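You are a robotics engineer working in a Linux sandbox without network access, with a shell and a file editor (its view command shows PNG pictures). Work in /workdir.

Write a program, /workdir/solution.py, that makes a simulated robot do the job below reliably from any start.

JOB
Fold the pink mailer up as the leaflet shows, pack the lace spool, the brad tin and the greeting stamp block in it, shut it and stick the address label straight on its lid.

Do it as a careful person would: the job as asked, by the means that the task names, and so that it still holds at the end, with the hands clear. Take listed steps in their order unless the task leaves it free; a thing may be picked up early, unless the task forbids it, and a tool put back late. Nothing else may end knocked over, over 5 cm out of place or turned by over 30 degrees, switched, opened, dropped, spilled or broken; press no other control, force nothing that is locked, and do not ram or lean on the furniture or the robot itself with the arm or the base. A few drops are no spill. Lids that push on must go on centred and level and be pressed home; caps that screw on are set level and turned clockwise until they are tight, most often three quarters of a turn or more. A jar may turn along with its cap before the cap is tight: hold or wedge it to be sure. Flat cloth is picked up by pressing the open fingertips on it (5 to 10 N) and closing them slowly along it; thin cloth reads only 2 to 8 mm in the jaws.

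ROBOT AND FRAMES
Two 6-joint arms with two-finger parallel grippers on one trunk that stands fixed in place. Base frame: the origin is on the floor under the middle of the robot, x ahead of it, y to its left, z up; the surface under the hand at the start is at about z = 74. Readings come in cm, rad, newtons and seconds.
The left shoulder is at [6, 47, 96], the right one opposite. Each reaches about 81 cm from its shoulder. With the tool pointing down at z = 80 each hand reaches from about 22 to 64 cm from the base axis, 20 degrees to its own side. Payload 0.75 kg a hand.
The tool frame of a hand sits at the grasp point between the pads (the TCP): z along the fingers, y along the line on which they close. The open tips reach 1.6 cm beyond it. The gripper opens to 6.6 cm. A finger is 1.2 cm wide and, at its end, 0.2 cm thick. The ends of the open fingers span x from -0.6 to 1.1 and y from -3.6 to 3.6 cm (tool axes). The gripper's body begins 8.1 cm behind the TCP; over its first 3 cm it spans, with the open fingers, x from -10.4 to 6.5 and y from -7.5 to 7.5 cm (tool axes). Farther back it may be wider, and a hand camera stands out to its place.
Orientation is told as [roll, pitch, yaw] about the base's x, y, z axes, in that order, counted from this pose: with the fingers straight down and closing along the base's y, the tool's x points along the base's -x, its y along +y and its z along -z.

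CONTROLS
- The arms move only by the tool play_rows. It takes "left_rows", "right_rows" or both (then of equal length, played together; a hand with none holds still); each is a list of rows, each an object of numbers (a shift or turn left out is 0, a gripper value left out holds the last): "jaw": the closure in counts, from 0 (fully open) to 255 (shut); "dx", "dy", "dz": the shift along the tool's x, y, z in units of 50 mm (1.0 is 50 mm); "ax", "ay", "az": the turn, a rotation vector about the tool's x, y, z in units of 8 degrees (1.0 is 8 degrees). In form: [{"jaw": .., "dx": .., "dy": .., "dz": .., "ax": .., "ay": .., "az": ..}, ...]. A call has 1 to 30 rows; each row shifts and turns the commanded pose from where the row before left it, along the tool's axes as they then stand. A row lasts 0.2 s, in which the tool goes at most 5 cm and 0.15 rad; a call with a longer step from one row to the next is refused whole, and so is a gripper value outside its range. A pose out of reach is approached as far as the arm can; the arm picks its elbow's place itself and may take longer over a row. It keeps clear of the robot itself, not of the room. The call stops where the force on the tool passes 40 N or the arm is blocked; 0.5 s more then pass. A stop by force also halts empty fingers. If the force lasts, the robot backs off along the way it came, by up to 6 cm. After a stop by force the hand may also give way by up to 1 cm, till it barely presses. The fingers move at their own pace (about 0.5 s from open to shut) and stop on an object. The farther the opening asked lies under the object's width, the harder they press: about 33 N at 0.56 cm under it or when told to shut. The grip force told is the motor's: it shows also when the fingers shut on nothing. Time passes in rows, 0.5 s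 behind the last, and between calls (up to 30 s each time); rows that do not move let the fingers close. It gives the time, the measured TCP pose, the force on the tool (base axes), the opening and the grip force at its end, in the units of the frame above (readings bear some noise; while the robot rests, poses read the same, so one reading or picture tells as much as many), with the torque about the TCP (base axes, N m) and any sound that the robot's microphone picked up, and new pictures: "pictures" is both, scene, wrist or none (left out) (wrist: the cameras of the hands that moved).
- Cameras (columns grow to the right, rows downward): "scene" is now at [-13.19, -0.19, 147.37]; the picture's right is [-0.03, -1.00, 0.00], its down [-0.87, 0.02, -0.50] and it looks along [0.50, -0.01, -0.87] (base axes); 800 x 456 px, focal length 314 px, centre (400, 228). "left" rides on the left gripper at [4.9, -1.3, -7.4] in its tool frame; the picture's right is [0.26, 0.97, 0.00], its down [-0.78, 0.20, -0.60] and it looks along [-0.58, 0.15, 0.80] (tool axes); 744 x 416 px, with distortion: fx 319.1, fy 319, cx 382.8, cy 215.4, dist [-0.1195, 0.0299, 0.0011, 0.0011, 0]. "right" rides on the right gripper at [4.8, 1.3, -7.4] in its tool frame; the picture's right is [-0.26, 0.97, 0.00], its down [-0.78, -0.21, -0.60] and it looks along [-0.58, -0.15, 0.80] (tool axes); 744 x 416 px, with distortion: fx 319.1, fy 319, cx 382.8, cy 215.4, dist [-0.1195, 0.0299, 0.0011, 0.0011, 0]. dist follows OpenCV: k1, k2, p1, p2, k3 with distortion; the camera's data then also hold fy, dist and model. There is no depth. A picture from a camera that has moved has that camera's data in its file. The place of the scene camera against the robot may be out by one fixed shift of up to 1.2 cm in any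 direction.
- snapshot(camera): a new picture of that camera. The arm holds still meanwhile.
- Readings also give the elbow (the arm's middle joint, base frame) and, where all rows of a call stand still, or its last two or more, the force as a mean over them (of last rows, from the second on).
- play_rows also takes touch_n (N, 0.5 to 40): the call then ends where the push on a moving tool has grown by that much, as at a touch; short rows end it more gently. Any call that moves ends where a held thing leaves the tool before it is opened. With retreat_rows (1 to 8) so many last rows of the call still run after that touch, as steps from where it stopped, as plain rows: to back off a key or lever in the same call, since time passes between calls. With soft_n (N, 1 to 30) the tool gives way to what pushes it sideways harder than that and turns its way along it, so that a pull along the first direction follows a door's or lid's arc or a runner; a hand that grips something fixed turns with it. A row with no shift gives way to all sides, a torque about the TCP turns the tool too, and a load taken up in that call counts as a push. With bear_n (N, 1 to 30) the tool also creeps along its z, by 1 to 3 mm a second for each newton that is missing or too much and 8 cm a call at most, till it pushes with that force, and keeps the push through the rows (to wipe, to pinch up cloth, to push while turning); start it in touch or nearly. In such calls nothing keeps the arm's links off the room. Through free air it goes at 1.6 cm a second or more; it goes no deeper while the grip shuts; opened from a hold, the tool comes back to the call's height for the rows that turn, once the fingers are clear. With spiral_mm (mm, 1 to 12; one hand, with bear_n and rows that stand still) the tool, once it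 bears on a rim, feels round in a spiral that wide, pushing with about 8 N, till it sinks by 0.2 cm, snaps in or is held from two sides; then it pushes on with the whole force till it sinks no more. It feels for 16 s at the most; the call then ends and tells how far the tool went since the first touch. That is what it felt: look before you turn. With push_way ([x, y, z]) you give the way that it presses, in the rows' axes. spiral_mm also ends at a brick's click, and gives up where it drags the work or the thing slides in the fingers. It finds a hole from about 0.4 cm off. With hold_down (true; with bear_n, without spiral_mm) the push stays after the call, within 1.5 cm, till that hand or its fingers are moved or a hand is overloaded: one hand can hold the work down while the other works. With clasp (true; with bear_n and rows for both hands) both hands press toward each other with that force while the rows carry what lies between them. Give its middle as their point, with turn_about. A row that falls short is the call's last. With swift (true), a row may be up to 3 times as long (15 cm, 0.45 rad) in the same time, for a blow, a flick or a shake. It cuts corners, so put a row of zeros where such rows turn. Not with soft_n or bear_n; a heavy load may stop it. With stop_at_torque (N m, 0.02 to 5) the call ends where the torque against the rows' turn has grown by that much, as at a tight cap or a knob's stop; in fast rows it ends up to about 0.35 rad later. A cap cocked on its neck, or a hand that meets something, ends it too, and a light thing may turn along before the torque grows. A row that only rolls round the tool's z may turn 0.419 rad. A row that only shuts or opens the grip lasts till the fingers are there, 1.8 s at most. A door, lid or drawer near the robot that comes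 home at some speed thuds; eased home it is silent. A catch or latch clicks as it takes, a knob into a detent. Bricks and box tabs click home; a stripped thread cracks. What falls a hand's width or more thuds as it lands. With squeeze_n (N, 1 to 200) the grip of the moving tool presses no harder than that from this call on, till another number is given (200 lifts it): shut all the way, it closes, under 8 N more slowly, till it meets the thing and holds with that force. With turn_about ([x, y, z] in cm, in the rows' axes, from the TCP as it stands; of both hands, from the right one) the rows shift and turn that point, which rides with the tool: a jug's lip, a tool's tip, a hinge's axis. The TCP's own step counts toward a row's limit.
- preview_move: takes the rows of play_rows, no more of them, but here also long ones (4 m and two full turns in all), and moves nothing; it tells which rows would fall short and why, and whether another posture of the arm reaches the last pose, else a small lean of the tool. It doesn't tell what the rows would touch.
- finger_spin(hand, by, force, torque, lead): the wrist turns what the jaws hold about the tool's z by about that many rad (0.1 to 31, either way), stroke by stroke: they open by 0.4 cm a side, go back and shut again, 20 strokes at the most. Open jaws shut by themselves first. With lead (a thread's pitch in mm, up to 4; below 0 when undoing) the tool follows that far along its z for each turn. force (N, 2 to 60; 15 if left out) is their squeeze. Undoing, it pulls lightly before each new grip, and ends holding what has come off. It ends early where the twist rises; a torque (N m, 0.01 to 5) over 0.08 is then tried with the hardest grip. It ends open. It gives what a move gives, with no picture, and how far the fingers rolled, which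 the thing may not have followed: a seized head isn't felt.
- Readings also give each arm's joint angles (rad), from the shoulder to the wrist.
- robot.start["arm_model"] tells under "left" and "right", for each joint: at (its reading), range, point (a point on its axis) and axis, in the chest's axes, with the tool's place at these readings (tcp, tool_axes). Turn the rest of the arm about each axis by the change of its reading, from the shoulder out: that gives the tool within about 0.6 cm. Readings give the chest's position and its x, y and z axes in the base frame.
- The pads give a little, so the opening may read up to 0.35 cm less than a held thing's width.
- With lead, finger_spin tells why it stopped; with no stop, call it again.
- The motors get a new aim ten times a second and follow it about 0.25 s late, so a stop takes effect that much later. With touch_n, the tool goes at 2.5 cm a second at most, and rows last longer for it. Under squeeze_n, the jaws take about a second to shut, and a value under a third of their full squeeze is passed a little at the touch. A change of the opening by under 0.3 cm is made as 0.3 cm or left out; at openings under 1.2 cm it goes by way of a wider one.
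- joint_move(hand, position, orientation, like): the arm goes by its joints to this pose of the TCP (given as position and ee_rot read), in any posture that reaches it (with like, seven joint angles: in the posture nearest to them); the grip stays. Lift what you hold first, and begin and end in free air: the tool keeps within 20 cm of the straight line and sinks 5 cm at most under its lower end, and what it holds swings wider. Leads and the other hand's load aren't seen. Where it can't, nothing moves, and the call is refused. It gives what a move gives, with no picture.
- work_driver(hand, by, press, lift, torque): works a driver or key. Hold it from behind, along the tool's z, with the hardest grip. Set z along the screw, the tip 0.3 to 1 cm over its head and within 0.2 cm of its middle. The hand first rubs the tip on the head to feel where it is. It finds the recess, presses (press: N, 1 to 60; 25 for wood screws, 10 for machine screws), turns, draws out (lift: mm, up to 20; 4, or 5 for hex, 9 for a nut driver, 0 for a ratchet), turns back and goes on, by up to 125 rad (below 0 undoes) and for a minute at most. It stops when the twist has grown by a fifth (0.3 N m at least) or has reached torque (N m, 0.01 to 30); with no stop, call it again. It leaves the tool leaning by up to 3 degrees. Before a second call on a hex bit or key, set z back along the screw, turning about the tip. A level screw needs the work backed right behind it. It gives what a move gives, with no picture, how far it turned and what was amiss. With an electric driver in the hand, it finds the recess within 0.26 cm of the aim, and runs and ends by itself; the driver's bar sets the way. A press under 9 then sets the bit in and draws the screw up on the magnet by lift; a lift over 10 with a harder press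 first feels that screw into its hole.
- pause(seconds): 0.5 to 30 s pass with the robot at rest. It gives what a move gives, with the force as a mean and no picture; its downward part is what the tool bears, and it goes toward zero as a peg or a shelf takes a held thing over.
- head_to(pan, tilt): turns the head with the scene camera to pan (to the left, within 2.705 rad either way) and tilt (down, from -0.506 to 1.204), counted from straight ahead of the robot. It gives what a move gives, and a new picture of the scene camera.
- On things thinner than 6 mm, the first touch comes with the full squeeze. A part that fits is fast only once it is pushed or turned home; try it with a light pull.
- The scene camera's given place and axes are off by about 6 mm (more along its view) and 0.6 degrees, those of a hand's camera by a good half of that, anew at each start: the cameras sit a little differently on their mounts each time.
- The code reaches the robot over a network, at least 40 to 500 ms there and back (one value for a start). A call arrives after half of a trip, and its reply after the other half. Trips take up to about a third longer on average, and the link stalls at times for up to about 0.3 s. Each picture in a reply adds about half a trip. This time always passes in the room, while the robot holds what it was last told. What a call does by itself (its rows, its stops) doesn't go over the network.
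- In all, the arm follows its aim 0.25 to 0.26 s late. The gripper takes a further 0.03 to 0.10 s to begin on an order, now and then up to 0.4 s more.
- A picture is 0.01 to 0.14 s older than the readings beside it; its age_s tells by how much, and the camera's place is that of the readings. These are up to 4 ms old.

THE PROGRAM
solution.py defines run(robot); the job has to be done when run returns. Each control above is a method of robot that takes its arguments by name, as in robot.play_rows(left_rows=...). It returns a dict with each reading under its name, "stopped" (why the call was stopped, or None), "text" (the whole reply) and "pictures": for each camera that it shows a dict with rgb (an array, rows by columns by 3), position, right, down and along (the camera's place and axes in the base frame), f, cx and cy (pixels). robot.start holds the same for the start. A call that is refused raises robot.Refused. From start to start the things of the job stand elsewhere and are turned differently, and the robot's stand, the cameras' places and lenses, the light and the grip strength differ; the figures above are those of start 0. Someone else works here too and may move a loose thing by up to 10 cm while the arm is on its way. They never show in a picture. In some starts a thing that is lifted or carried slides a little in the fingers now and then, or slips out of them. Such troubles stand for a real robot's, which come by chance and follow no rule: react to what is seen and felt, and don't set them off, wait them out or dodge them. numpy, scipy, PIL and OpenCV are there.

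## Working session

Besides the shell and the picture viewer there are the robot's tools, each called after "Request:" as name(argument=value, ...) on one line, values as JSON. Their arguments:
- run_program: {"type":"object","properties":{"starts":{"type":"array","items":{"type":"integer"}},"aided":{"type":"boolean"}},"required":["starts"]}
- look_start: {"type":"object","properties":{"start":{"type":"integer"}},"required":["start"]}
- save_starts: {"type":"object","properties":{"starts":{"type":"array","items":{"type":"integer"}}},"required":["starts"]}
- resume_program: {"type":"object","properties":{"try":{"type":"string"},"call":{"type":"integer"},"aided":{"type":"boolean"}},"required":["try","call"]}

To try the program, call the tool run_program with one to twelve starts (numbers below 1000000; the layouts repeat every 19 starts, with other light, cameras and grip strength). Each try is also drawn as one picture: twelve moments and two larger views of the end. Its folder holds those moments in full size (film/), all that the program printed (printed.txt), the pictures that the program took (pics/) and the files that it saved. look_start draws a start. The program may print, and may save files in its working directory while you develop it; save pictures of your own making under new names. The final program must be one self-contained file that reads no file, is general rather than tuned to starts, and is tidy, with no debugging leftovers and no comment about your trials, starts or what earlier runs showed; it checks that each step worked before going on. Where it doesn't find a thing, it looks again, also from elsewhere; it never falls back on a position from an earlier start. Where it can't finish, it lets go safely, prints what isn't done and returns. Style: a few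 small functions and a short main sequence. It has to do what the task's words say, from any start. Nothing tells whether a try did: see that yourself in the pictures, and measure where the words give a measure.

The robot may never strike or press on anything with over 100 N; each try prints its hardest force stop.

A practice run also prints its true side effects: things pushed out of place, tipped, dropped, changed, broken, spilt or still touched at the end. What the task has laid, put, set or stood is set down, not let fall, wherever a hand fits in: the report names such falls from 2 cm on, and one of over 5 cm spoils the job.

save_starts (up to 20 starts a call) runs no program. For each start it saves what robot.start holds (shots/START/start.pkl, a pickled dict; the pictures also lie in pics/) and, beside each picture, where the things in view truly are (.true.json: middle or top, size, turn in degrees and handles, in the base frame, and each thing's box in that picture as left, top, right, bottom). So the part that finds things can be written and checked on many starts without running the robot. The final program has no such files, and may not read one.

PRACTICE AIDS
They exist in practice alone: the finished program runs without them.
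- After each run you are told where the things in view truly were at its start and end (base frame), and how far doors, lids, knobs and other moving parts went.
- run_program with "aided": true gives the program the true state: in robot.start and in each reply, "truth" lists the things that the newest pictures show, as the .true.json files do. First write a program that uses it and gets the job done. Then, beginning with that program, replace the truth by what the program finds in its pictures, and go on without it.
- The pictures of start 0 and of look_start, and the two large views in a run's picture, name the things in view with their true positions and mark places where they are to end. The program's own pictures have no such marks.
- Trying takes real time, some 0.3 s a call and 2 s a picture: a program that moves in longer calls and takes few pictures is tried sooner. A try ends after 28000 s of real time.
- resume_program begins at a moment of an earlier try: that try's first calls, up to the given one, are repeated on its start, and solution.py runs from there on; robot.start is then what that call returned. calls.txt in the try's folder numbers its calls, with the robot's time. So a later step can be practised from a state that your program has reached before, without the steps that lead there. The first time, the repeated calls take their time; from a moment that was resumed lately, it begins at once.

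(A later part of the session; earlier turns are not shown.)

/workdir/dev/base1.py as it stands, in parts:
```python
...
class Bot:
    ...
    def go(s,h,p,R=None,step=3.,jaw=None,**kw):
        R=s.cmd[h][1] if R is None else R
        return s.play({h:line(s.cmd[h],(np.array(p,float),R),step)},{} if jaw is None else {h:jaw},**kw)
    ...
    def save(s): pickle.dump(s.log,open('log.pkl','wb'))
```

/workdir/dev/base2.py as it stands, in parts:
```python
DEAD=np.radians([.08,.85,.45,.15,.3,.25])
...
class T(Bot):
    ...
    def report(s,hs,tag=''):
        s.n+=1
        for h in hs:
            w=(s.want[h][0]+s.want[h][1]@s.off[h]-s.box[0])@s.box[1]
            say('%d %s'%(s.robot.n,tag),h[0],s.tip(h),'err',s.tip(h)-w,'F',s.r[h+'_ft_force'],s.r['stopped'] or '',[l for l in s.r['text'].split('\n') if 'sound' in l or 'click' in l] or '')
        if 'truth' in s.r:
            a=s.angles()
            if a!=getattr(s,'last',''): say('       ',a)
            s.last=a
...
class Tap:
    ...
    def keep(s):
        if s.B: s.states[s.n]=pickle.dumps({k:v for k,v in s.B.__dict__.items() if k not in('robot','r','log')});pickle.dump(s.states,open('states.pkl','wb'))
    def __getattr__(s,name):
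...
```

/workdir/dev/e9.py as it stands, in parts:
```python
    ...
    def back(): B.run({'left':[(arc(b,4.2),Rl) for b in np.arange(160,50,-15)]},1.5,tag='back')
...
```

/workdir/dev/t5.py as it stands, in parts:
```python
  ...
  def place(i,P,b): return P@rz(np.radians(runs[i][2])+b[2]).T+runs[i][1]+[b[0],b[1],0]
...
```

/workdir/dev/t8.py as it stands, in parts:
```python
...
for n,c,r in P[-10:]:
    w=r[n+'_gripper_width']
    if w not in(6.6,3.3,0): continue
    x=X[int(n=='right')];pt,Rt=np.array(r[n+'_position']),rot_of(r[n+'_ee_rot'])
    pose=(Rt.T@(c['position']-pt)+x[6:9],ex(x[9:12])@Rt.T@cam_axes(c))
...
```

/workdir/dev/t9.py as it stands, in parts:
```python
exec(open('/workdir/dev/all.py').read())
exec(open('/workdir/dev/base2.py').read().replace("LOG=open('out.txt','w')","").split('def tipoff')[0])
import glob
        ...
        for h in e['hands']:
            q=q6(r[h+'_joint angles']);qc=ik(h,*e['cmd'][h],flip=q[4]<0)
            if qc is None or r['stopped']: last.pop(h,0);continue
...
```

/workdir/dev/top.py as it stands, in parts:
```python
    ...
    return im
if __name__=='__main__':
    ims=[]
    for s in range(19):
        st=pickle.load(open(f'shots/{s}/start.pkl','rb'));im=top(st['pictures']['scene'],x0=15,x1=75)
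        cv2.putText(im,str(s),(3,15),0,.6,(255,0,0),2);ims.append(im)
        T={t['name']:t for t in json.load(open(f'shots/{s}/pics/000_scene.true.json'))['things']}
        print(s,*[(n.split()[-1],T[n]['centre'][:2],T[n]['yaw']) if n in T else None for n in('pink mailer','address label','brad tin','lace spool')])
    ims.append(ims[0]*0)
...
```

```bash
mkdir -p /workdir/src; cd /workdir; cat > src/a_geometry.py <<'E'
"""Folds a mailer box from its flat blank, packs three things in it, shuts it and labels it."""
from collections import namedtuple

import cv2
import numpy as np
from scipy.ndimage import map_coordinates
from scipy.optimize import least_squares
from scipy.spatial.transform import Rotation

TABLE = 74.0
OPEN = 6.6
HANDS = ('left', 'right')
OTHER = {'left': 'right', 'right': 'left'}
SIGN = {'left': -1, 'right': 1}

Aim = namedtuple('Aim', 'p R gap')


class Failed(Exception):
    """A step could not be done."""


# ---------------------------------------------------------------- geometry

def vec(*v):
    return np.array(v, float)


def unit(v):
    return np.asarray(v, float) / np.linalg.norm(v)


def sin(degrees):
    return np.sin(np.radians(degrees))


def cos(degrees):
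    return np.cos(np.radians(degrees))


def turn(rotvec):
    return Rotation.from_rotvec(rotvec).as_matrix()


def rotvec(R):
    return Rotation.from_matrix(R).as_rotvec()


def rot_y(a):
    c, s = np.cos(a), np.sin(a)
    return np.array([[c, 0, s], [0, 1, 0], [-s, 0, c]])


def rot_z(a):
    c, s = np.cos(a), np.sin(a)
    return np.array([[c, -s, 0], [s, c, 0], [0, 0, 1]])


def wrap(a, period=2 * np.pi):
    return (a + period / 2) % period - period / 2


def down(x=0, y=0):
    """The direction of fingers that point down and lean, tip first, by so many degrees toward x and y."""
    return unit([np.tan(np.radians(x)), np.tan(np.radians(y)), -1])


class Frame:
    """An origin and three axes, possibly mirrored, in which places for a hand are told."""

    def __init__(self, origin, axes):
        self.origin, self.axes = np.asarray(origin, float), axes

    def point(self, p):
        return self.origin + np.asarray(p, float) @ self.axes.T

    def local(self, p):
        return (np.asarray(p, float) - self.origin) @ self.axes

    def aim(self, tip, along, camera, gap, finger=None):
        """The tool pose with the fingers along a direction and the hand camera on a given side.

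        The tip of the finger on the side `finger`, else the point between both tips, comes to `tip`."""
        z = unit(self.axes @ along)
        y = unit(np.cross(z, self.axes @ camera))
        R = np.column_stack([np.cross(y, z), y, z])
        which = 0 if finger is None else np.sign(y @ self.axes @ finger)
        return Aim(self.point(tip) - R @ vec(.25, which * gap / 2, 1.6), R, gap)


BASE = Frame([0, 0, 0], np.eye(3))


def shifted(aim, x=0, y=0, z=0):
    return aim._replace(p=aim.p + vec(x, y, z))


# ---------------------------------------------------------------- the arms

JOINT_LOW = vec(-3.054, -1.815, .2, -3.054, -1.83, -3.054)
JOINT_HIGH = vec(3.054, 1.22, 3.1, 3.054, 2.199, 3.054)
UPPER_ARM, FOREARM, HAND_LENGTH = vec(5.95, 0, 30), 30.0, 19.97


def shoulder(hand):
    return vec(6, -47 * SIGN[hand], 96)


def arm_chain(hand, q):
    """Elbow, wrist, tool point, tool axes and the six joint axes."""
    m = SIGN[hand]
    R1 = rot_z(m * q[0])
    R2 = R1 @ rot_y(q[1])
    R3 = R2 @ rot_y(q[2])
    R4 = R3 @ rot_z(m * q[3])
    R5 = R4 @ rot_y(q[4])
    R6 = R5 @ rot_z(m * q[5])
    elbow = shoulder(hand) + R2 @ UPPER_ARM
    wrist = elbow + R3[:, 2] * FOREARM
    axes = [m * R1[:, 2], R1[:, 1], R1[:, 1], m * R3[:, 2], R4[:, 1], m * R5[:, 2]]
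    return elbow, wrist, wrist + R6[:, 2] * HAND_LENGTH, R6, np.array(axes)


def forward(hand, q):
    return arm_chain(hand, q)[2:4]


def inverse(hand, p, R):
    """Joint angles for a tool pose, or None where it is out of reach."""
    m, upper = SIGN[hand], np.linalg.norm(UPPER_ARM)
    w = p - HAND_LENGTH * R[:, 2] - shoulder(hand)
    bend = (w @ w - upper ** 2 - FOREARM ** 2) / (2 * upper * FOREARM)
    if abs(bend) > 1:
        return None
    bend, crank = np.arccos(bend), np.arctan2(UPPER_ARM[0], UPPER_ARM[2])
    waist = np.arctan2(w[1], w[0])
    lift = np.arctan2(np.hypot(w[0], w[1]), w[2]) - crank
    lift -= np.arctan2(FOREARM * np.sin(bend), upper + FOREARM * np.cos(bend))
    M = (rot_z(waist) @ rot_y(lift + bend + crank)).T @ R
    q = vec(m * waist, lift, bend + crank, m * np.arctan2(M[1, 2], M[0, 2]),
            np.arccos(np.clip(M[2, 2], -1, 1)), m * np.arctan2(M[2, 1], -M[2, 0]))
    return q if (q > JOINT_LOW).all() and (q < JOINT_HIGH).all() else None


def gravity_load(hand, q):
    """Rough torque (N m) that the arm's weight puts on each joint."""
    elbow, wrist, _, R, axes = arm_chain(hand, q)
    pivots = np.array([shoulder(hand), shoulder(hand), elbow, wrist, wrist, wrist])
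    load = np.zeros(6)
    for centre, mass, last in (((pivots[0] + elbow) / 2, .8, 2), ((elbow + wrist) / 2, .7, 3),
                               (wrist + 8 * R[:, 2], .9, 6)):
        arm = (centre - pivots[:last]) / 100
        load[:last] += 9.81 * mass * (arm[:, 0] * axes[:last, 1] - arm[:, 1] * axes[:last, 0])
    return load
E
cat > src/b_rig.py <<'E'


# ---------------------------------------------------------------- moving

FRICTION = np.radians([.1, .8, .48, .13, .28, .2])
SAG = np.radians([0, -.07, -.03, -.7, -.3, 0])


class Arm:
    """One arm: its calibration, where it is meant to be, and the pose that its motors were told."""

    def __init__(self, hand, reading):
        self.hand = hand
        self.offset, self.flex, self.shift = np.zeros(6), np.zeros(6), np.zeros(3)
        self.way, self.bias = np.zeros(6), np.zeros(6)
        self.read(reading)
        self.aim = Aim(*self.true_pose(), OPEN)
        self.stop()

    def read(self, reading):
        self.q = np.delete(reading[self.hand + '_joint angles'], 2)
        self.force = np.array(reading[self.hand + '_ft_force'])
        self.gap = reading[self.hand + '_gripper_width']
        R = Rotation.from_euler('xyz', reading[self.hand + '_ee_rot']).as_matrix() @ np.diag([-1., 1, -1])
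        self.pose = np.array(reading[self.hand + '_position']), R

    def stop(self):
        """After a stop the motors hold the pose that was reached."""
        self.told, self.q_aim = self.pose, self.q.copy()
        self.aim = Aim(*self.true_pose(), self.aim.gap)

    def true_pose(self):
        p, R = forward(self.hand, self.q + self.offset + self.flex * gravity_load(self.hand, self.q))
        return p + self.shift, R

    def joints(self, aim):
        """The joint readings at which the tool truly is at aim, or None."""
        q = inverse(self.hand, aim.p - self.shift, aim.R)
        return None if q is None else q - self.offset - self.flex * gravity_load(self.hand, q)

    def row(self, aim):
        """The row that takes the tool on to aim, with the joints' friction and sag allowed for."""
        q = self.joints(aim)
        if q is None:
            raise Failed(f'a place is out of the {self.hand} arm\'s reach')
        self.way = np.clip(self.way + (q - self.q_aim) / np.radians(.1), -1, 1)
        p, R = forward(self.hand, q + self.way * FRICTION + SAG * gravity_load(self.hand, q) + self.bias)
        shift, spin = self.told[1].T @ (p - self.told[0]), rotvec(self.told[1].T @ R)
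        spin *= min(1, .148 / max(np.linalg.norm(spin), 1e-9))
        shift *= min(1, 4.9 / max(np.linalg.norm(shift), 1e-9))
        self.told = self.told[0] + self.told[1] @ shift, self.told[1] @ turn(spin)
        self.q_aim, self.aim = q, aim
        values = [*shift / 5, *np.degrees(spin) / 8, round(255 * (1 - aim.gap / OPEN))]
        return dict(zip(('dx', 'dy', 'dz', 'ax', 'ay', 'az', 'jaw'), map(float, values)))

    def line(self, aims, step):
        """Straight pieces through the aims, at most step cm a row."""
        path = [self.aim]
        for b in aims:
            a = path[-1]
            spin = rotvec(a.R.T @ b.R)
            n = int(np.ceil(max(np.linalg.norm(b.p - a.p) / step, np.linalg.norm(spin) / min(.12, .08 * step), .1)))
            path += [Aim(a.p + (b.p - a.p) * t, a.R @ turn(spin * t), b.gap) for t in np.arange(1, n + 1) / n]
        return path[1:]

    def arc(self, aim):
        """The way to an aim on which the joints turn evenly; for long moves in free air."""
        a, b = inverse(self.hand, *self.aim[:2]), inverse(self.hand, *aim[:2])
        if a is None or b is None:
            raise Failed(f'a place is out of the {self.hand} arm\'s reach')
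        for n in range(1, 200):
            poses = [forward(self.hand, a + (b - a) * t) for t in np.linspace(0, 1, n + 1)]
            if all(np.linalg.norm(u[0] - v[0]) < 3.5 and np.linalg.norm(rotvec(u[1].T @ v[1])) < .125
                   for u, v in zip(poses, poses[1:])):
                return [Aim(p, R, aim.gap) for p, R in poses[1:]]


class Rig:
    """Both arms, moved in true coordinates."""

    def __init__(self, robot):
        self.robot = robot
        self.arms = {hand: Arm(hand, robot.start) for hand in HANDS}
        self.reply = robot.start

    def take(self, reply):
        self.reply = reply
        for arm in self.arms.values():
            arm.read(reply)

    def play(self, paths, free=False, **options):
        """Plays paths (hand: aims, one a row). Tells whether they ran to their end."""
        n = max(map(len, paths.values()))
        before = {hand: self.arms[hand].q for hand in paths}
        for first in range(0, n, 30):
            rows = {hand + '_rows': [self.arms[hand].row(path[min(i, len(path) - 1)])
                                     for i in range(first, min(n, first + 30))] for hand, path in paths.items()}
            self.take(self.robot.play_rows(**rows, **options))
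            if self.reply['stopped']:
                for hand in paths:
                    self.arms[hand].stop()
                return False
        for hand in paths if free else ():
            arm = self.arms[hand]
            arm.bias += .3 * np.clip(arm.q_aim - arm.q, -.015, .015) * (abs(arm.q - before[hand]) > .015)
        return True

    def move(self, hand, *aims, step=1.5, **options):
        return self.play({hand: self.arms[hand].line(aims, step)}, **options)

    def grip(self, hand, gap, **options):
        return self.play({hand: [self.arms[hand].aim._replace(gap=gap)] * 2}, **options)

    def wait(self, seconds):
        self.take(self.robot.pause(seconds=seconds))

    def travel(self, hand, aim, height):
        """Goes up till the fingers are height cm over the table, across, and down to aim."""
        arm = self.arms[hand]
        start, over = arm.aim, shifted(aim, z=max(0, TABLE + height + 1.6 - aim.p[2]))
        path = arm.line([shifted(start, z=max(0, TABLE + height + 1.6 - start.p[2]))], 3)
        arm.aim = path[-1]
        path += arm.arc(over) + [over]
        arm.aim = over
        path += arm.line([aim], 2)
        arm.aim = start
        if not self.play({hand: path}, free=True):
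            raise Failed(f'the {hand} arm was stopped on its way')
E
cat > src/c_mailer.py <<'E'


# ---------------------------------------------------------------- the mailer

CARD = .3
HALF_WIDTH, HALF_DEPTH, WALL = 9.33, 5.65, 6.33
EAR_X, EAR, SIDE_END, TOP_END, INNER_END = 9.0, 5.26, 15.65, 16.3, 22.45
LID_Y, TUCK_Y, WING_X = 11.94, 22.94, 8.22

Panel = namedtuple('Panel', 'parent pivot axis outline')


def blank_panels():
    """The blank lying flat, x to the right and y toward the lid. Angles count toward the shut box."""
    def mirrored(half):
        return half + [(-x, y) for x, y in reversed(half)]

    def both_ends(half):
        return half + [(x, -y) for x, y in reversed(half)]

    panels = {
        'base': Panel(None, (0, 0), (1, 0), mirrored([(HALF_WIDTH, -HALF_DEPTH), (HALF_WIDTH, HALF_DEPTH)])),
        'front wall': Panel('base', (0, -HALF_DEPTH), (-1, 0), mirrored([(EAR_X, -11.98), (EAR_X, -HALF_DEPTH)])),
        'back wall': Panel('base', (0, HALF_DEPTH), (1, 0), mirrored([(EAR_X, HALF_DEPTH), (EAR_X, LID_Y)])),
        'lid': Panel('back wall', (0, LID_Y), (1, 0), mirrored([(WING_X, LID_Y), (WING_X, TUCK_Y)])),
        'tuck flap': Panel('lid', (0, TUCK_Y), (1, 0),
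                           mirrored([(7.75, TUCK_Y), (7.75, 26.6), (7.2, 28), (5.75, 28.57)]))}
    ear = [(EAR_X, 5.9), (EAR_X + EAR, 5.9), (EAR_X + EAR, 10.17), (11.63, 11.66), (EAR_X, 11.66)]
    wing = [(WING_X, 12.2), (10.58, 13.04), (12.51, 15.09), (13.6, 16.9), (13.6, 20.37), (WING_X, 22.25)]
    for hand, s in SIGN.items():
        for name, parent, x, outline in (
                ('front ear', 'front wall', EAR_X, [(x, -y) for x, y in reversed(ear)]),
                ('back ear', 'back wall', EAR_X, ear),
                ('outer wall', 'base', HALF_WIDTH, both_ends([(HALF_WIDTH, -5.65), (SIDE_END, -5.65)])),
                ('wall top', hand + ' outer wall', SIDE_END, both_ends([(SIDE_END, -5.4), (TOP_END, -5.4)])),
                ('inner wall', hand + ' wall top', TOP_END, both_ends([(TOP_END, -5.4), (INNER_END, -5.11)])),
                ('lid wing', 'lid', WING_X, wing)):
            panels[f'{hand} {name}'] = Panel(parent, (s * x, 0), (0, -s), [(s * u, y) for u, y in outline][::s])
    return panels


PANELS = blank_panels()


class Mailer:
    """Where the mailer lies and how far each crease is folded (degrees)."""

    def __init__(self, x, y, yaw):
        self.place = vec(x, y, yaw)
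        self.angles = {name: 0. for name in PANELS if name != 'base'}

    def frame(self, hand='right'):
        """The floor of the box on the table, with x toward the side of that hand."""
        return Frame([*self.place[:2], TABLE], rot_z(np.radians(self.place[2])) * [SIGN[hand], 1, 1])

    def panel(self, name, hand='right', angles=None):
        """The frame that carries a panel's flat coordinates (z = 0 in the middle of the card) to where it is."""
        angles = {**self.angles, **(angles or {})}
        origin, axes = np.zeros(3), np.eye(3)
        while name != 'base':
            pivot = vec(*PANELS[name].pivot, 0)
            fold = turn(vec(*PANELS[name].axis, 0) * np.radians(angles[name]))
            origin, axes, name = pivot + fold @ (origin - pivot), fold @ axes, PANELS[name].parent
        floor = self.frame()
        return Frame(floor.point(origin + [0, 0, CARD / 2]), floor.axes @ axes * [SIGN[hand], 1, 1])
E
cat > dev/sim.py <<'E'
"""offline stand-in for the robot (mujoco), dev only"""
import mujoco, numpy as np, pickle, cv2, sys, os
from PIL import Image
for f in('a_geometry','c_mailer'): exec(open(f'/workdir/src/{f}.py').read())
np.set_printoptions(precision=2,suppress=True,linewidth=170)
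def S(v,k=.01): return ' '.join('%.5f'%(x*k) for x in np.ravel(v))
KP=[40,220,170,40,60,20];DEAD=np.radians([.1,.8,.48,.13,.28,.2])
def build(place,P):
    meshes=[];C='contype="1" conaffinity="1"'
    def prism(name,poly,pv):
        meshes.append(f'<mesh name="{name}" vertex="{S([(x-pv[0],y-pv[1],z) for x,y in poly for z in(-.15,.15)])}"/>')
        return f'<geom name="{name}" type="mesh" mesh="{name}" class="card"/>'
    def boxg(name,x0,x1,y0,y1,pv): return f'<geom name="{name}" type="box" class="card" pos="{S([(x0+x1)/2-pv[0],(y0+y1)/2-pv[1],0])}" size="{S([abs(x1-x0)/2,abs(y1-y0)/2,.15])}"/>'
    def body(n):
        p=PANELS[n];o=np.array(p.outline)
        if n=='base':
            g=boxg(n,-8.4,8.4,-5.65,5.65,(0,0))
            for s in(1,-1):
                g+=boxg(f'base{s}',s*8.9,s*9.33,-5.65,5.65,(0,0))+''.join(boxg(f'base{s}{a}',s*8.4,s*8.9,a,b,(0,0)) for a,b in((-5.65,-4.15),(-1.8,1.8),(4.15,5.65)))
            head=f'<body name="base" pos="{S([place[0],place[1],74.15])}" euler="0 0 {np.radians(place[2])}"><freejoint name="free"/>'
        else:
            g=prism(n,o,p.pivot);pp=PANELS[p.parent].pivot
            if 'inner' in n:
                s=np.sign(p.pivot[0]);g+=''.join(boxg(n+f' tab{k}',s*22.4,s*22.7,k*2.1,k*3.9,p.pivot) for k in(1,-1))
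            head=f'<body name="{n}" pos="{S([p.pivot[0]-pp[0],p.pivot[1]-pp[1],0])}"><joint name="{n}" axis="{p.axis[0]} {p.axis[1]} 0" range="-.7 3.2" armature="4e-6" damping="0.0015"/>'
        return head+g+''.join(body(k) for k in PANELS if PANELS[k].parent==n)+'</body>'
    card=body('base');arms='';act='';eq=''
    for s in(1,-1):
        meshes.append(f'<mesh name="f{s}" vertex="{S([(x,s*y,z) for z,xs,ys in((1.6,(-.2,.7),(0,.2)),(-5.5,(-2.2,2.3),(.43,2.4)),(-8.1,(-2.9,2.9),(.6,2.6))) for x in xs for y in ys])}"/>')
    for h,m in SIGN.items():
        def J(i,ax): return f'<joint name="{h}{i}" axis="{ax}" armature="{[.05,.1,.08,.01,.02,.005][i]}" damping="{KP[i]*.06}" frictionloss="{KP[i]*DEAD[i]}" solimpfriction=".999 .9999 .001" solreffriction=".004 1"/>'
        def I(ms): return f'<inertial pos="0 0 0" mass="{ms}" diaginertia=".001 .001 .001"/>'
        def G(n,x,y,z): return f'<geom name="{h} {n}" type="box" class="arm" pos="{S([sum(x)/2,sum(y)/2,sum(z)/2])}" size="{S([(v[1]-v[0])/2 for v in(x,y,z)])}"/>'
        fingers=''.join(f'<body name="{h}f{s}" gravcomp="1">{I(.1)}<joint name="{h}f{s}" type="slide" axis="0 {s} 0" range="0 .033" damping="60" armature=".2"/><geom name="{h} finger{s}" type="mesh" mesh="f{s}" class="arm" friction="{P["mu"]}" rgba=".3 .3 .35 1"/></body>' for s in(1,-1))
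        arms+=f'''<body pos="{S(shoulder(h))}" gravcomp="1">{I(.5)}{J(0,f"0 0 {m}")}<body gravcomp="1">{I(.5)}{J(1,"0 1 0")}<geom name="{h} upper" type="capsule" class="arm" size=".03" fromto="0 0 0 .0595 0 .3"/>
<body pos=".0595 0 .3" gravcomp="1">{I(.5)}{J(2,"0 1 0")}<geom name="{h} forearm" type="capsule" class="arm" size=".032" fromto="0 0 0 0 0 .29"/><body pos="0 0 .3" gravcomp="1">{I(.2)}{J(3,f"0 0 {m}")}<body gravcomp="1">{I(.2)}{J(4,"0 1 0")}
<body name="{h}" pos="0 0 .1997" gravcomp="1">{I(.3)}{J(5,f"0 0 {m}")}{G("rail",(-3,3),(-7.5,7.5),(-12,-8.1))}{G("block",(-10.4,-3),(-2.6,2.6),(-15,-10))}{G("cam",(3,6.5),(1.3*m-2.3,1.3*m+2.3),(-11,-6.8))}{G("wrist",(-3,3),(-3.5,3.5),(-22,-12))}{fingers}</body></body></body></body></body></body>'''
        act+=''.join(f'<position joint="{h}{i}" kp="{KP[i]}"/>' for i in range(6))+f'<position joint="{h}f1" kp="24000" forcerange="-66 66"/>'
        eq+=f'<joint joint1="{h}f1" joint2="{h}f-1" solref=".004 1" solimp=".99 .999 .001"/>'
    ex=''.join(f'<exclude body1="{h}f1" body2="{h}f-1"/>' for h in HANDS)
    fx,fy=P['feeder']
    return f'''<mujoco><compiler angle="radian"/><option timestep="0.001" integrator="implicitfast" cone="elliptic" impratio="30" noslip_iterations="2"/>
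<default><geom solref=".004 1" solimp=".95 .99 .0005"/><default class="card"><geom density="{P['rho']}" friction="{P['muc']}" rgba="1 .6 .7 1"/></default><default class="arm"><geom rgba=".45 .45 .45 1" friction=".3"/></default></default>
<asset>{''.join(meshes)}</asset><worldbody><geom name="table" type="plane" pos="0 0 .74" size="2 2 1" friction="{P['muc']}" rgba=".9 .85 .75 1"/>
<geom name="deck" type="box" pos="0 0 .8" size=".18 .6 .033" rgba=".2 .2 .2 1"/><geom name="feeder" type="box" pos="{S([fx,fy,78])}" size=".059 .06 .04" rgba=".3 .3 .3 1"/>{card}{arms}</worldbody><contact>{ex}</contact><equality>{eq}</equality><actuator>{act}</actuator></mujoco>'''
class Refused(Exception): pass
class Sim:
    Refused=Refused
    def __init__(s,place=(36,-6,-90),angles={},err=0,seed=0,**kw):
        s.P=P=dict(mu=1.1,muc=.45,rho=150,my=.3,ratio=.5,feeder=(42,31));P.update(kw)
        s.m=m=mujoco.MjModel.from_xml_string(build(place,P));s.d=d=mujoco.MjData(m);rng=np.random.default_rng(seed)
        s.names=[n for n in PANELS if n!='base'];s.j=np.array([m.joint(n).id for n in s.names]);s.adr=m.jnt_qposadr[s.j]
        s.len=np.array([np.ptp(np.array(PANELS[n].outline)[:,0 if PANELS[n].axis[0] else 1]) for n in s.names])
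        s.rest=np.array([angles.get(n,0.) for n in s.names],float);s.peak=np.minimum(s.rest/.55,180);d.qpos[s.adr]=np.radians(s.rest)
        s.qa={h:np.array([m.joint(f'{h}{i}').qposadr[0] for i in range(6)]) for h in HANDS};s.told={};s.off={};s.sq={h:33 for h in HANDS}
        for k,h in enumerate(HANDS):
            p,R=vec(33,-28*SIGN[h],102),np.diag([-1.,1,-1]);q=inverse(h,p,R);s.told[h]=(p,R)
            s.off[h]=rng.normal(size=6)*err*np.array([1/55,1/80,1/60,1/60,1/60,1/60]);d.qpos[s.qa[h]]=q+s.off[h];d.ctrl[7*k:7*k+6]=q+s.off[h];d.ctrl[7*k+6]=.033
            for f in(1,-1): d.qpos[m.joint(f'{h}f{f}').qposadr[0]]=.033
        s.rng=rng;s.err=err;s.hits={};s.n=0;s.crease(0);mujoco.mj_forward(m,d);s.start=s.reading(None);s.shots=[]
    def crease(s,dt):
        th=np.degrees(s.d.qpos[s.adr]);s.peak=np.maximum(s.peak,th);sp=np.maximum(12,7.5+(.95-s.P['ratio'])*s.peak);e=th-s.rest
        s.rest+=np.sign(e)*(np.maximum(abs(e)-sp,0)+np.maximum(np.minimum(abs(e),sp)-.8*sp,0)*dt/6)
        s.m.jnt_stiffness[s.j]=s.P['my']*.01*s.len*(.6+.4*np.exp(-s.peak/50))/np.radians(sp);s.m.qpos_spring[s.adr]=np.radians(s.rest)
    def force(s,h):
        m,d=s.m,s.d;mujoco.mj_rnePostConstraint(m,d);return sum(d.cfrc_ext[m.body(b).id][3:] for b in(h,h+'f1',h+'f-1'))
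    def step(s,t,goal=None):
        m,d=s.m,s.d;c0=d.ctrl.copy();n=int(round(t/.02))
        for i in range(n):
            if goal is not None:
                d.ctrl[:]=c0+(goal-c0)*(i+1)/n
            for k,h in enumerate(HANDS):
                if hasattr(s,'jaw'): d.ctrl[7*k+6]=c0[7*k+6]+np.clip(s.jaw[h]-c0[7*k+6],-.066*.02*(i+1),.066*.02*(i+1))
            mujoco.mj_step(m,d,20);s.crease(.02)
        for c in d.contact[:d.ncon]:
            a,b=sorted((m.geom(c.geom1).name,m.geom(c.geom2).name))
            hard=[any(w in x for w in('rail','block','cam','wrist','forearm','upper')) for x in(a,b)];fin=['finger' in x for x in(a,b)]
            if any(hard) or all(fin) or 'deck' in(a,b) or 'feeder' in(a,b) or(any(fin) and s.P.get('verbose')): s.hits[a+'/'+b]=1
    def reading(s,stopped):
        d=s.d;r={'stopped':stopped,'time':d.time,'text':'','pictures':{}}
        for h in HANDS:
            q=d.qpos[s.qa[h]]-s.off[h];p,R=forward(h,q)
            r.update({h+'_joint angles':list(np.insert(q,2,0)),h+'_position':list(p),h+'_ee_rot':list(Rotation.from_matrix(R@np.diag([-1.,1,-1])).as_euler('xyz')),h+'_ft_force':list(s.force(h).round(1)),h+'_gripper_width':200*d.qpos[s.m.joint(h+'f1').qposadr[0]]})
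        b=d.body('base');R=b.xmat.reshape(3,3)
        r['truth']=[dict(name='pink mailer',centre=list(b.xpos*100),yaw=np.degrees(np.arctan2(R[1,0],R[0,0])),tilt=np.degrees(np.arccos(min(1,R[2,2]))))]+[dict(name='pink mailer '+n,now=float(a)) for n,a in zip(s.names,np.degrees(d.qpos[s.adr]))]
        r['hits']=list(s.hits);s.hits={};s.n+=1
        return r
    def play_rows(s,left_rows=None,right_rows=None,pictures='none',touch_n=None,squeeze_n=None):
        rows={h:r for h,r in(('left',left_rows),('right',right_rows)) if r};d=s.d;stopped=None
        if not hasattr(s,'jaw'): s.jaw={h:.033 for h in HANDS}
        F0={h:s.force(h) for h in rows}
        for h in rows:
            if squeeze_n: f=2*min(33,squeeze_n);s.m.actuator_forcerange[7*HANDS.index(h)+6]=(-f,66)
        noise={h:s.rng.normal(size=6)*np.radians([.12,.18,.22,.2,.2,.2])*(s.err>0) for h in rows}
        for i in range(len(next(iter(rows.values())))):
            goal=d.ctrl.copy()
            for h,R_ in rows.items():
                w=R_[i];p,R=s.told[h];sh=vec(w['dx'],w['dy'],w['dz'])*5;sp=np.radians(vec(w['ax'],w['ay'],w['az'])*8)
                if np.linalg.norm(sh)>5 or np.linalg.norm(sp)>.15: raise Refused('long row')
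                s.told[h]=p,R=p+R@sh,R@turn(sp);q=inverse(h,p,R);k=7*HANDS.index(h)
                if q is None: s.hits[h+' out of reach']=1;continue
                if q[4]<.15: s.hits[h+' wrist near straight']=1
                goal[k:k+6]=q+s.off[h]+noise[h]-np.radians([0,-.07,-.03,-.7,-.3,0])*gravity_load(h,q);s.jaw[h]=.033*(1-w['jaw']/255)-.003*(w['jaw']>=255)
            s.step(.2,goal)
            if any(np.linalg.norm(s.force(h))>40 for h in rows): stopped='force'
            if touch_n and any(np.linalg.norm(s.force(h)-F0[h])>touch_n for h in rows): stopped='touch'
            if stopped:
                for h in rows: k=7*HANDS.index(h);d.ctrl[k:k+6]=d.qpos[s.qa[h]];s.told[h]=forward(h,d.qpos[s.qa[h]]-s.off[h])
                break
        s.step(.5);return s.reading(stopped)
    def pause(s,seconds): s.step(seconds);return s.reading(None)
    def view(s,eye,at,w=330,h=270,f=420):
        m,d=s.m,s.d;eye=np.array(eye)/100;z=unit(np.array(at)/100-eye);x=unit(np.cross(z,[0,0,1]));y=np.cross(z,x)
        u,v=np.meshgrid((np.arange(w)-w/2)/f,(np.arange(h)-h/2)/f);V=z+u[...,None]*x+v[...,None]*y;V/=np.linalg.norm(V,axis=2,keepdims=True)
        g=np.zeros(w*h,np.int32);D=np.zeros(w*h);N=np.zeros(w*h*3)
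        mujoco.mj_multiRay(m,d,eye,V.ravel(),None,1,-1,g,D,N,w*h,10.)
        g=g.reshape(h,w);N=N.reshape(h,w,3);im=m.geom_rgba[g][...,:3]*(.62+.38*N@unit([-.5,.3,.8]))[...,None]
        b=m.geom_bodyid[g];im[1:][b[1:]!=b[:-1]]*=.4;im[:,1:][b[:,1:]!=b[:,:-1]]*=.4
        return (np.clip(im,0,1)*255).astype(np.uint8)
    def shot(s,tag,eye=(-25,10,40)):
        c=s.d.body('base').xpos*100+[2,0,5];im=np.ascontiguousarray(s.view(c+eye,c));cv2.putText(im,tag,(2,12),0,.45,(0,140,0),1);s.shots.append(im)
    def sheet(s,cols=4):
        L=s.shots+[s.shots[0]*0]*(-len(s.shots)%cols);Image.fromarray(np.vstack([np.hstack(L[i:i+cols]) for i in range(0,len(L),cols)])).save('/workdir/v/a.png')
if __name__=='__main__':
    import time;t=time.time();s=Sim(angles={'front wall':90,'left back ear':95,'left wall top':25});r=s.pause(5);print(time.time()-t,r['truth'][:5]);s.shot('x');print(time.time()-t);s.sheet(1)
E
python3 dev/sim.py
```

```text
0.8175837993621826 [{'name': 'pink mailer', 'centre': [np.float64(35.99999989697802), np.float64(-5.999999011368808), np.float64(74.14998526665319)], 'yaw': np.float64(-90.00000104614759), 'tilt': np.float64(4.4707096996233396e-05)}, {'name': 'pink mailer front wall', 'now': 89.99999513032164}, {'name': 'pink mailer back wall', 'now': -0.0004883184489487829}, {'name': 'pink mailer lid', 'now': 0.000399383035945709}, {'name': 'pink mailer tuck flap', 'now': 1.5541475545064172e-05}]
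0.8683195114135742
```

```bash
cd /workdir; cat > src/e_fold.py <<'E'


# ---------------------------------------------------------------- folding

def pin(job, hand, u=4., y=1.3, gap=OPEN):
    """Pins the blank to the table with both fingertips."""
    side = job.box.frame(hand)
    over, pressed = (side.aim((u, y, z), down(x=-30), (-1, 0, 0), gap) for z in (2.5, -.2))
    job.travel(hand, over)
    job.rig.move(hand, pressed, step=.7)


def let_go(job, hand, gap=None, rise=3.):
    """Opens the fingers, if asked, and draws them back along their length."""
    if gap is not None:
        job.rig.grip(hand, gap, squeeze_n=200)
    aim = job.rig.arms[hand].aim
    job.rig.move(hand, aim._replace(p=aim.p - rise * aim.R[:, 2]))


def hook(job, hand, pivot, out):
    """Gives aims for the outer fingertip of an open hand, by its distance from a crease and its height."""
    side, out = job.box.frame(hand), vec(*out, 0)
    camera = (0, -1, 0) if out[0] else (1, 0, 0)

    def at(distance, z, lean=5, gap=OPEN):
        return side.aim(vec(*pivot, z) + distance * out, down(*-lean * out[:2]), camera, gap, finger=out)
    return at


def pry(job, hand, pivot, out, length, angle=55):
    """Lifts the edge of a flat panel with the friction of a fingertip, far enough for it to stay off the table."""
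    at = hook(job, hand, pivot, out)
    job.travel(hand, at(length + 1, 2))
    job.rig.move(hand, at(length + 1, -.7), step=.7)
    radius = length - .9
    job.rig.move(hand, at(radius, -.6), at(radius, .2), step=.3)
    job.rig.move(hand, *(at(radius * cos(a), .1 + radius * sin(a)) for a in np.arange(5, angle + 1, 5)), step=.5)
    job.rig.move(hand, at(length + 1.5, length * sin(angle)))


def fold_flat(job, hand, pivot, out, length, dwell=3):
    """Goes under a raised edge and folds the panel right over, so that it springs back to about upright."""
    at = hook(job, hand, pivot, out)
    job.travel(hand, at(length + 1.3, .7, 12), low=True)
    rise = [at(d * length, z * length, 12) for d, z in ((.9, .14), (.7, .42), (.35, .6))]
    over = [at(.64 * length * cos(a), .3 + .64 * length * sin(a), 12 + (a - 90) / 7) for a in range(90, 181, 15)]
    job.rig.move(hand, *rise, *over, step=.8)
    job.rig.wait(dwell)
    job.rig.move(hand, *over[::-1], at(1.5, .7 * length, 12), at(2.5, length + 2, 12))


def twist(job, hand, name, tip, along, camera, peak, parents, dwell=3):
    """Pinches a standing flap, turns it about its crease up to peak degrees and lets it go."""
    def at(angle, gap, back=0.):
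        flap = job.box.panel(name, hand, {name: angle, **(parents if gap == 0 else {})})
        return flap.aim(vec(*tip, 0) - back * unit(along), along, camera, gap)
    start = job.box.angles[name]
    job.travel(hand, at(start, 4.5, back=4.5))
    job.rig.move(hand, at(start, 4.5))
    job.rig.grip(hand, 0, squeeze_n=12)
    job.rig.move(hand, *(at(a, 0) for a in np.linspace(start, peak, 16)))
    job.rig.wait(dwell)
    job.rig.move(hand, *(at(a, 0) for a in np.linspace(peak, .55 * peak, 8)))
    let_go(job, hand, 2., rise=4.5)


def raise_back_wall(job, hand):
    """Swings the back wall up by its ear and keeps it there, with the ear pressed onto the floor of the box."""
    name, side = hand + ' back ear', job.box.frame(hand)

    def at(wall, ear, gap, z=0.):
        tip = job.box.panel(name, hand, {'back wall': wall, name: ear}).point((EAR_X + 3.1, 8.5, 0))
        return side.aim(side.local(tip) + vec(0, 0, z), down(y=wall / 3), (0, 1, 0), gap)
    wall, ear = job.box.angles['back wall'], job.box.angles[name]
    job.travel(hand, at(wall, ear, 4.5, z=4))
    job.rig.move(hand, at(wall, ear, 4.5))
    job.rig.grip(hand, 0, squeeze_n=8)
    job.rig.move(hand, *(at(a, 90, 0) for a in np.linspace(wall, 90, 12)), at(90, 90, 0, z=-.1), step=.6)
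    job.rig.grip(hand, 0, squeeze_n=25)
    job.rig.move(hand, at(90, 90, 0, z=-.6), step=.3)


def raise_side(job, hand):
    """Sweeps a side up against the ears and bends its inner wall over them."""
    at = hook(job, hand, (HALF_WIDTH, 0), (1, 0))
    job.travel(hand, at(14, 1.2, 10))
    rise = [at(r * cos(a), r * sin(a), 10, gap)
            for a, r, gap in ((8, 12, OPEN), (25, 11.5, OPEN), (45, 11.2, 5), (65, 11, 3.5), (85, 10.8, 2))]
    over = [at(4.2 * cos(a), WALL + .3 + 4.2 * sin(a), 10 + (a - 90) / 8, 1.4) for a in range(105, 211, 15)]
    job.rig.move(hand, *rise, *over, step=1)
    job.rig.wait(3)
    job.rig.move(hand, *over[::-1], at(5, 11, 10, 1.4), at(10, 11, 10, 1.4))


def roll_side(job, hand):
    """Pinches the outer and the inner wall together till the tabs are in their slots."""
    side = job.box.frame(hand)

    def at(u, z, lean, gap):
        return side.aim((u, 0, z), down(x=-lean), (0, 1, 0), gap, finger=(1, 0, 0))
    job.travel(hand, at(17, 3.2, 45, OPEN))
    job.rig.move(hand, at(13, 2.6, 45, OPEN), at(9.6, 3, 45, OPEN), step=.8)
    job.rig.move(hand, *(at(9.6, 2.8, lean, gap) for lean, gap in (
        (40, 6.2), (35, 5.6), (30, 5), (25, 4.4), (20, 3.7), (15, 3), (10, 2.3), (5, 1.6))), step=.8, squeeze_n=200)
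    job.rig.move(hand, side.aim((EAR_X, 0, 2.4), down(), (0, 1, 0), 0))
E
cat > dev/aid.py <<'E'


import pickle, os
np.set_printoptions(precision=2,suppress=True,linewidth=170)
LOG=open('out.txt','w')
def say(*a): print(*a,file=LOG,flush=True)
def short(n): return ''.join(w[0] for w in n.split())
class Tap:
    """logs calls and stores the job's state after each"""
    def __init__(s,robot,n=0): s._r=robot;s.start=robot.start;s.Refused=robot.Refused;s.n=n;s.states={};s.job=None;s.log=[];s.last='';s.ang={}
    def keep(s):
        if s.job: s.states[s.n]=pickle.dumps(dict(arms={h:a.__dict__ for h,a in s.job.rig.arms.items()},box=s.job.box.__dict__,ang=s.ang,more=getattr(s.job,'more',{})))
    def save(s):
        s.keep();pickle.dump(s.states,open('states.pkl','wb'));pickle.dump(s.log,open('log.pkl','wb'))
    def __getattr__(s,name):
        def f(**k):
            import traceback
            r=getattr(s._r,name)(**k);s.n+=1;job=s.job
            st=[f.name for f in traceback.extract_stack()[:-1] if f.name not in('play','move','run','f','<module>','<lambda>')][-2:]
            out=f'{s.n} '+'.'.join(st)
            for h in HANDS:
                a=job.rig.arms[h];a.read(r)
                if h+'_rows' in k:
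                    p,R=a.true_pose();F=job.box.frame(h)
                    out+=f' {h[0]} {F.local(p+R@[.25,0,1.6]).round(1)} e{((p-a.aim.p)@F.axes).round(1)} F{(a.force@F.axes).round(0)} w{a.gap:.1f}'
            for t in r.get('truth',[]):
                if 'now' in t: s.ang[t['name'][12:]]=t['now']
                if t['name']=='pink mailer': s.ang['box']=[*t['centre'][:2],t['yaw'],t['tilt']]
            an=' '.join(f'{short(n)}={v:.0f}' for n,v in s.ang.items() if n!='box' and abs(v-getattr(s,'shown',{}).get(n,0))>1.5)
            s.shown={**getattr(s,'shown',{}),**{n:v for n,v in s.ang.items() if n!='box' and abs(v-getattr(s,'shown',{}).get(n,0))>1.5}}
            b=np.array(s.ang.get('box',[0]*4))
            if abs(b-getattr(s,'b0',0)).dot([1,1,.3,.3])>.4: an+=f' box{b.round(1)}';s.b0=b
            snd=[l for l in r['text'].split('\n') if 'sound' in l or 'hear' in l or 'click' in l]
            say(out.replace('  ',' ').replace('[ ','[').replace('. ',' ').replace(' ]',']'),'|',an,r['stopped'] or '',*r.get('hits',[]),*snd)
            s.log.append(dict(r=r,n=s.n,ang=dict(s.ang),told={h:a.told for h,a in job.rig.arms.items()},hands=[h for h in HANDS if h+'_rows' in k]))
            if r['stopped']:
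                for h in HANDS:
                    if h+'_rows' in k: job.rig.arms[h].stop()
            s.keep();return r
        return f
class AidJob:
    def __init__(s,robot,cal=None,state=None,n=0):
        s.tap=Tap(robot,n);s.tap.job=s;s.rig=Rig(s.tap);s.box=Mailer(0,0,0);s.height=9
        if cal:
            for h,x in zip(HANDS,np.array(cal)):
                a=s.rig.arms[h];a.offset,a.flex,a.shift=x[:6],x[12:18],x[18:];a.stop()
        if state:
            st=pickle.loads(state);s.box.__dict__=st['box'];s.tap.ang=st['ang']
            for h in HANDS: s.rig.arms[h].__dict__=st['arms'][h]
        for t in robot.start['truth']:
            if 'now' in t: s.tap.ang[t['name'][12:]]=t['now']
            if t['name']=='pink mailer': s.tap.ang['box']=[*t['centre'][:2],t['yaw'],t['tilt']]
        s.look()
    def look(s,*a,**k):
        s.box.place=vec(*s.tap.ang['box'][:3]);s.box.angles.update({n:v for n,v in s.tap.ang.items() if n!='box'})
    def travel(s,hand,aim,low=False):
        if low: s.rig.move(hand,aim,free=True)
        else: s.rig.travel(hand,aim,s.height)
    def park(s,hand):
        s.travel(hand,s.box.frame(hand).aim((20,0,17),down(x=-20),(0,-1,0),OPEN))
E
cat > dev/loc.py <<'E'
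"""usage: exec in a test file; gives new(), ck(), back()"""
import time,copy,os
os.chdir('/workdir');exec(open('dev/sim.py').read().split("if __name__")[0])
for f in('src/b_rig','src/e_fold','dev/aid'): exec(open(f'{f}.py').read().replace("open('out.txt','w')","sys.stdout").replace("if s.job: s.states","if 0: s.states"))
def new(**k):
    global sim,job
    sim=Sim(**k);job=AidJob(sim);return job
E
cat > /tmp/a.py <<'E'
exec(open('/workdir/dev/loc.py').read())
new(err=.1)
pin(job,'left',6,5.5);job.look();pry(job,'right',(-2.5,-HALF_DEPTH),(0,-1),WALL);sim.shot('pry')
job.look();fold_flat(job,'right',(3,-HALF_DEPTH),(0,-1),WALL);sim.shot('front')
for h in('right','left'):
    o=OTHER[h];job.park(h);let_go(job,o);job.look();pin(job,o);job.look()
    pry(job,h,(TOP_END-.3,1.3),(1,0),6.5);job.look()
    pry(job,h,(EAR_X,8),(1,0),EAR);job.look();fold_flat(job,h,(EAR_X,8),(1,0),EAR);sim.shot('ear');job.look()
    twist(job,h,h+' front ear',(12.4,-9),(0,1,0),(-1,0,0),155,{'front wall':86});sim.shot('twist')
    job.park(h);let_go(job,o);job.park(o)
sim.sheet()
E
time python3 /tmp/a.py
```

```text
Traceback (most recent call last):
  File "/tmp/a.py", line 3, in <module>
    pin(job,'left',6,5.5);job.look();pry(job,'right',(-2.5,-HALF_DEPTH),(0,-1),WALL);sim.shot('pry')
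    ~~~^^^^^^^^^^^^^^^^^^
  File "<string>", line 9, in pin
  File "<string>", line 58, in travel
  File "<string>", line 127, in travel
  File "<string>", line 98, in play
  File "<string>", line 29, in f
  File "<string>", line 29, in <genexpr>
AttributeError: 'function' object has no attribute 'get'

real	0m0.952s
user	0m0.888s
sys	0m0.106s
```

```bash
cd /workdir; sed -i "s/s.last='';s.ang={}/s.last='';s.ang={};s.shown={};s.b0=0/" dev/aid.py
time python3 /tmp/a.py
```

```text
1 travel.travel l [21.8 14.2 46] e[15.8 7.5 42.6] F[-248581 354437 -53025.] w6.6 |  box[ 36.  -6. -90.   0.] force left forearm/left wrist right forearm/right wristTraceback (most recent call last):
  File "/tmp/a.py", line 3, in <module>
    pin(job,'left',6,5.5);job.look();pry(job,'right',(-2.5,-HALF_DEPTH),(0,-1),WALL);sim.shot('pry')
    ~~~^^^^^^^^^^^^^^^^^^
  File "<string>", line 9, in pin
  File "<string>", line 58, in travel
  File "<string>", line 128, in travel
Failed: the left arm was stopped on its way

real	0m0.860s
user	0m0.831s
sys	0m0.093s
```

```bash
cd /workdir; python3 - <<'E'
s=open('dev/sim.py').read()
s=s.replace('class="arm"','class="{h}"').replace('<default class="arm"><geom rgba=".45 .45 .45 1" friction=".3"/></default>','<default class="left"><geom rgba=".45 .45 .45 1" friction=".3" contype="2" conaffinity="5"/></default><default class="right"><geom rgba=".45 .45 .55 1" friction=".3" contype="4" conaffinity="3"/></default>')
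open('dev/sim.py','w').write(s)
E
time python3 /tmp/a.py 2>&1 | cut -c1-190
```

```text
Traceback (most recent call last):
  File "/tmp/a.py", line 2, in <module>
    new(err=.1)
    ~~~^^^^^^^^
  File "<string>", line 7, in new
  File "<string>", line 51, in __init__
ValueError: XML Error: unknown default class name 'left'
Element 'geom', line 4

real	0m0.440s
user	0m0.596s
sys	0m0.050s
```

```bash
cd /workdir; grep -n 'default' dev/sim.py | cut -c1-330; python3 - <<'E'
s=open('dev/sim.py').read()
s=s.replace('<default class="{h}"><geom rgba=".45 .45 .45 1" friction=".3"/></default>','<default class="left"><geom rgba=".45 .45 .45 1" friction=".3" contype="2" conaffinity="5"/></default><default class="right"><geom rgba=".45 .45 .55 1" friction=".3" contype="4" conaffinity="3"/></default>')
open('dev/sim.py','w').write(s)
E
time python3 /tmp/a.py 2>&1 | cut -c1-190
```

```text
43:<default><geom solref=".004 1" solimp=".95 .99 .0005"/><default class="card"><geom density="{P['rho']}" friction="{P['muc']}" rgba="1 .6 .7 1"/></default><default class="{h}"><geom rgba=".45 .45 .45 1" friction=".3"/></default></default>
51:        s.m=m=mujoco.MjModel.from_xml_string(build(place,P));s.d=d=mujoco.MjData(m);rng=np.random.default_rng(seed)
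1 travel.travel l [6 5.8 2.6] e[-0  0.3 0.1] F[0 0 0.] w6.6 |  box[ 36.  -6. -90.   0.] 
2 pin l [5.6 5.6 0.5] e[-0.4 0  0.7] F[2 -2 6.] w6.6 |  box[ 36.2  -6.3 -90.1   0. ] 
3 travel.travel r [-2.7 -9.8 2.3] e[-0.2 -0.1 0] F[0 0 0.] w6.6 |  
4 pry r [-2.5 -9.7 0.3] e[0 0 0.7] F[3 -1 17.] w6.6 |  
5 pry r [-2.4 -8.3 0.4] e[0.1 -0.5 -0.1] F[0 -1 0.] w6.6 |  box[ 36.5  -6.3 -89.6   0. ] 
6 pry r [-2.3 -5.6 4.7] e[0.2 -0.1 -0.1] F[0 0 0.] w6.6 |  
7 pry r [-2.5 -10.4  5.2] e[0 -0.3 -0.2] F[0 0 0.] w6.6 |  
8 fold_flat.travel r [3 -10  1.4] e[0 0.1 0] F[-0 -0 1.] w6.6 |   deck/right rail
9 fold_flat r [3.2 1.3 1.8] e[0.2 -0.1 0.1] F[1 -1 3.] w6.6 |  
10 fold_flat.wait |  
11 fold_flat r [3.1 -5  8.8] e[0.1 -0.1 -0.2] F[0 0 0.] w6.6 |  
12 travel.travel r [20.2 -0.2 16.8] e[0.2 -0.2 -0.2] F[0 0 0.] w6.6 |  
13 let_go l [8 5 2.] e[0.2 0 -0.4] F[0 0 0.] w6.6 |  box[ 36.4  -6.  -89.6   0. ] 
14 travel.travel l [4.1 1.3 2.3] e[0.1 -0 -0.2] F[0 0 0.] w6.6 |  
15 pin l [3.7 1.4 0.5] e[-0.3 0.1 0.7] F[3 -2 7.] w6.6 |  box[ 36.6  -6.4 -89.6   0. ] 
16 travel.travel r [20  1.4 2.4] e[-0.2 0.1 0.2] F[0 0 0.] w6.6 |  
17 pry r [20.2 1.2 0.3] e[-0 -0.1 0.7] F[2 -3 25.] w6.6 |  
18 pry r [19.2 1.5 0.4] e[0.9 0.2 -0.1] F[2 -0 0.] w6.6 |  
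19 pry r [17.1 1.5 5] e[1.2 0.2 0] F[4 -1 4.] w6.6 | riw=49 
20 pry r [20.9 1.3 5.5] e[0.1 -0 -0.1] F[0 0 0.] w6.6 | riw=19 
21 travel.travel r [12  8.1 2.2] e[0  0.1 -0.1] F[0 0 0.] w6.6 |  
22 pry r [12  7.7 0.3] e[0 -0.3 0.7] F[3 -4 20.] w6.6 |  
23 pry r [11.1 8.1 0.4] e[1  0.2 -0] F[2 -0 0.] w6.6 |  
24 pry r [9 8.8 4.3] e[0.8 0.8 0.3] F[3 -1 2.] w6.6 | rbe=47 box[ 37.   -6.4 -87.6   0. ] 
25 pry r [12.6 8.2 4.6] e[0.1 0.2 0.1] F[0 0 0.] w6.6 | rbe=18 
26 fold_flat.travel r [12.4 8.1 1.4] e[0.1 0.1 0.1] F[0 0 0.] w6.6 |  
27 fold_flat r [2.8 7.9 1.8] e[0.2 -0.1 0.1] F[2 -2 7.] w6.6 | rbe=180 
28 fold_flat.wait |  
29 fold_flat r [8.3 7.6 7.7] e[0 -0.4 -0.3] F[0 0 0.] w6.6 | rbe=100 
30 travel.travel r [19.5 -5.7 4.7] e[1  4.8 -2] F[0 0 0.] w4.5 |  force deck/right block
Traceback (most recent call last):
  File "/tmp/a.py", line 9, in <module>
    twist(job,h,h+' front ear',(12.4,-9),(0,1,0),(-1,0,0),155,{'front wall':86});sim.shot('twist')
    ~~~~~^^^^^^^^^^^^^^^^^^^^^^^^^^^^^^^^^^^^^^^^^^^^^^^^^^^^^^^^^^^^^^^^^^^^^^^
  File "<string>", line 59, in twist
  File "<string>", line 58, in travel
  File "<string>", line 128, in travel
Failed: the right arm was stopped on its way
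real	1m10.509s
user	1m10.627s
sys	0m0.067s
```

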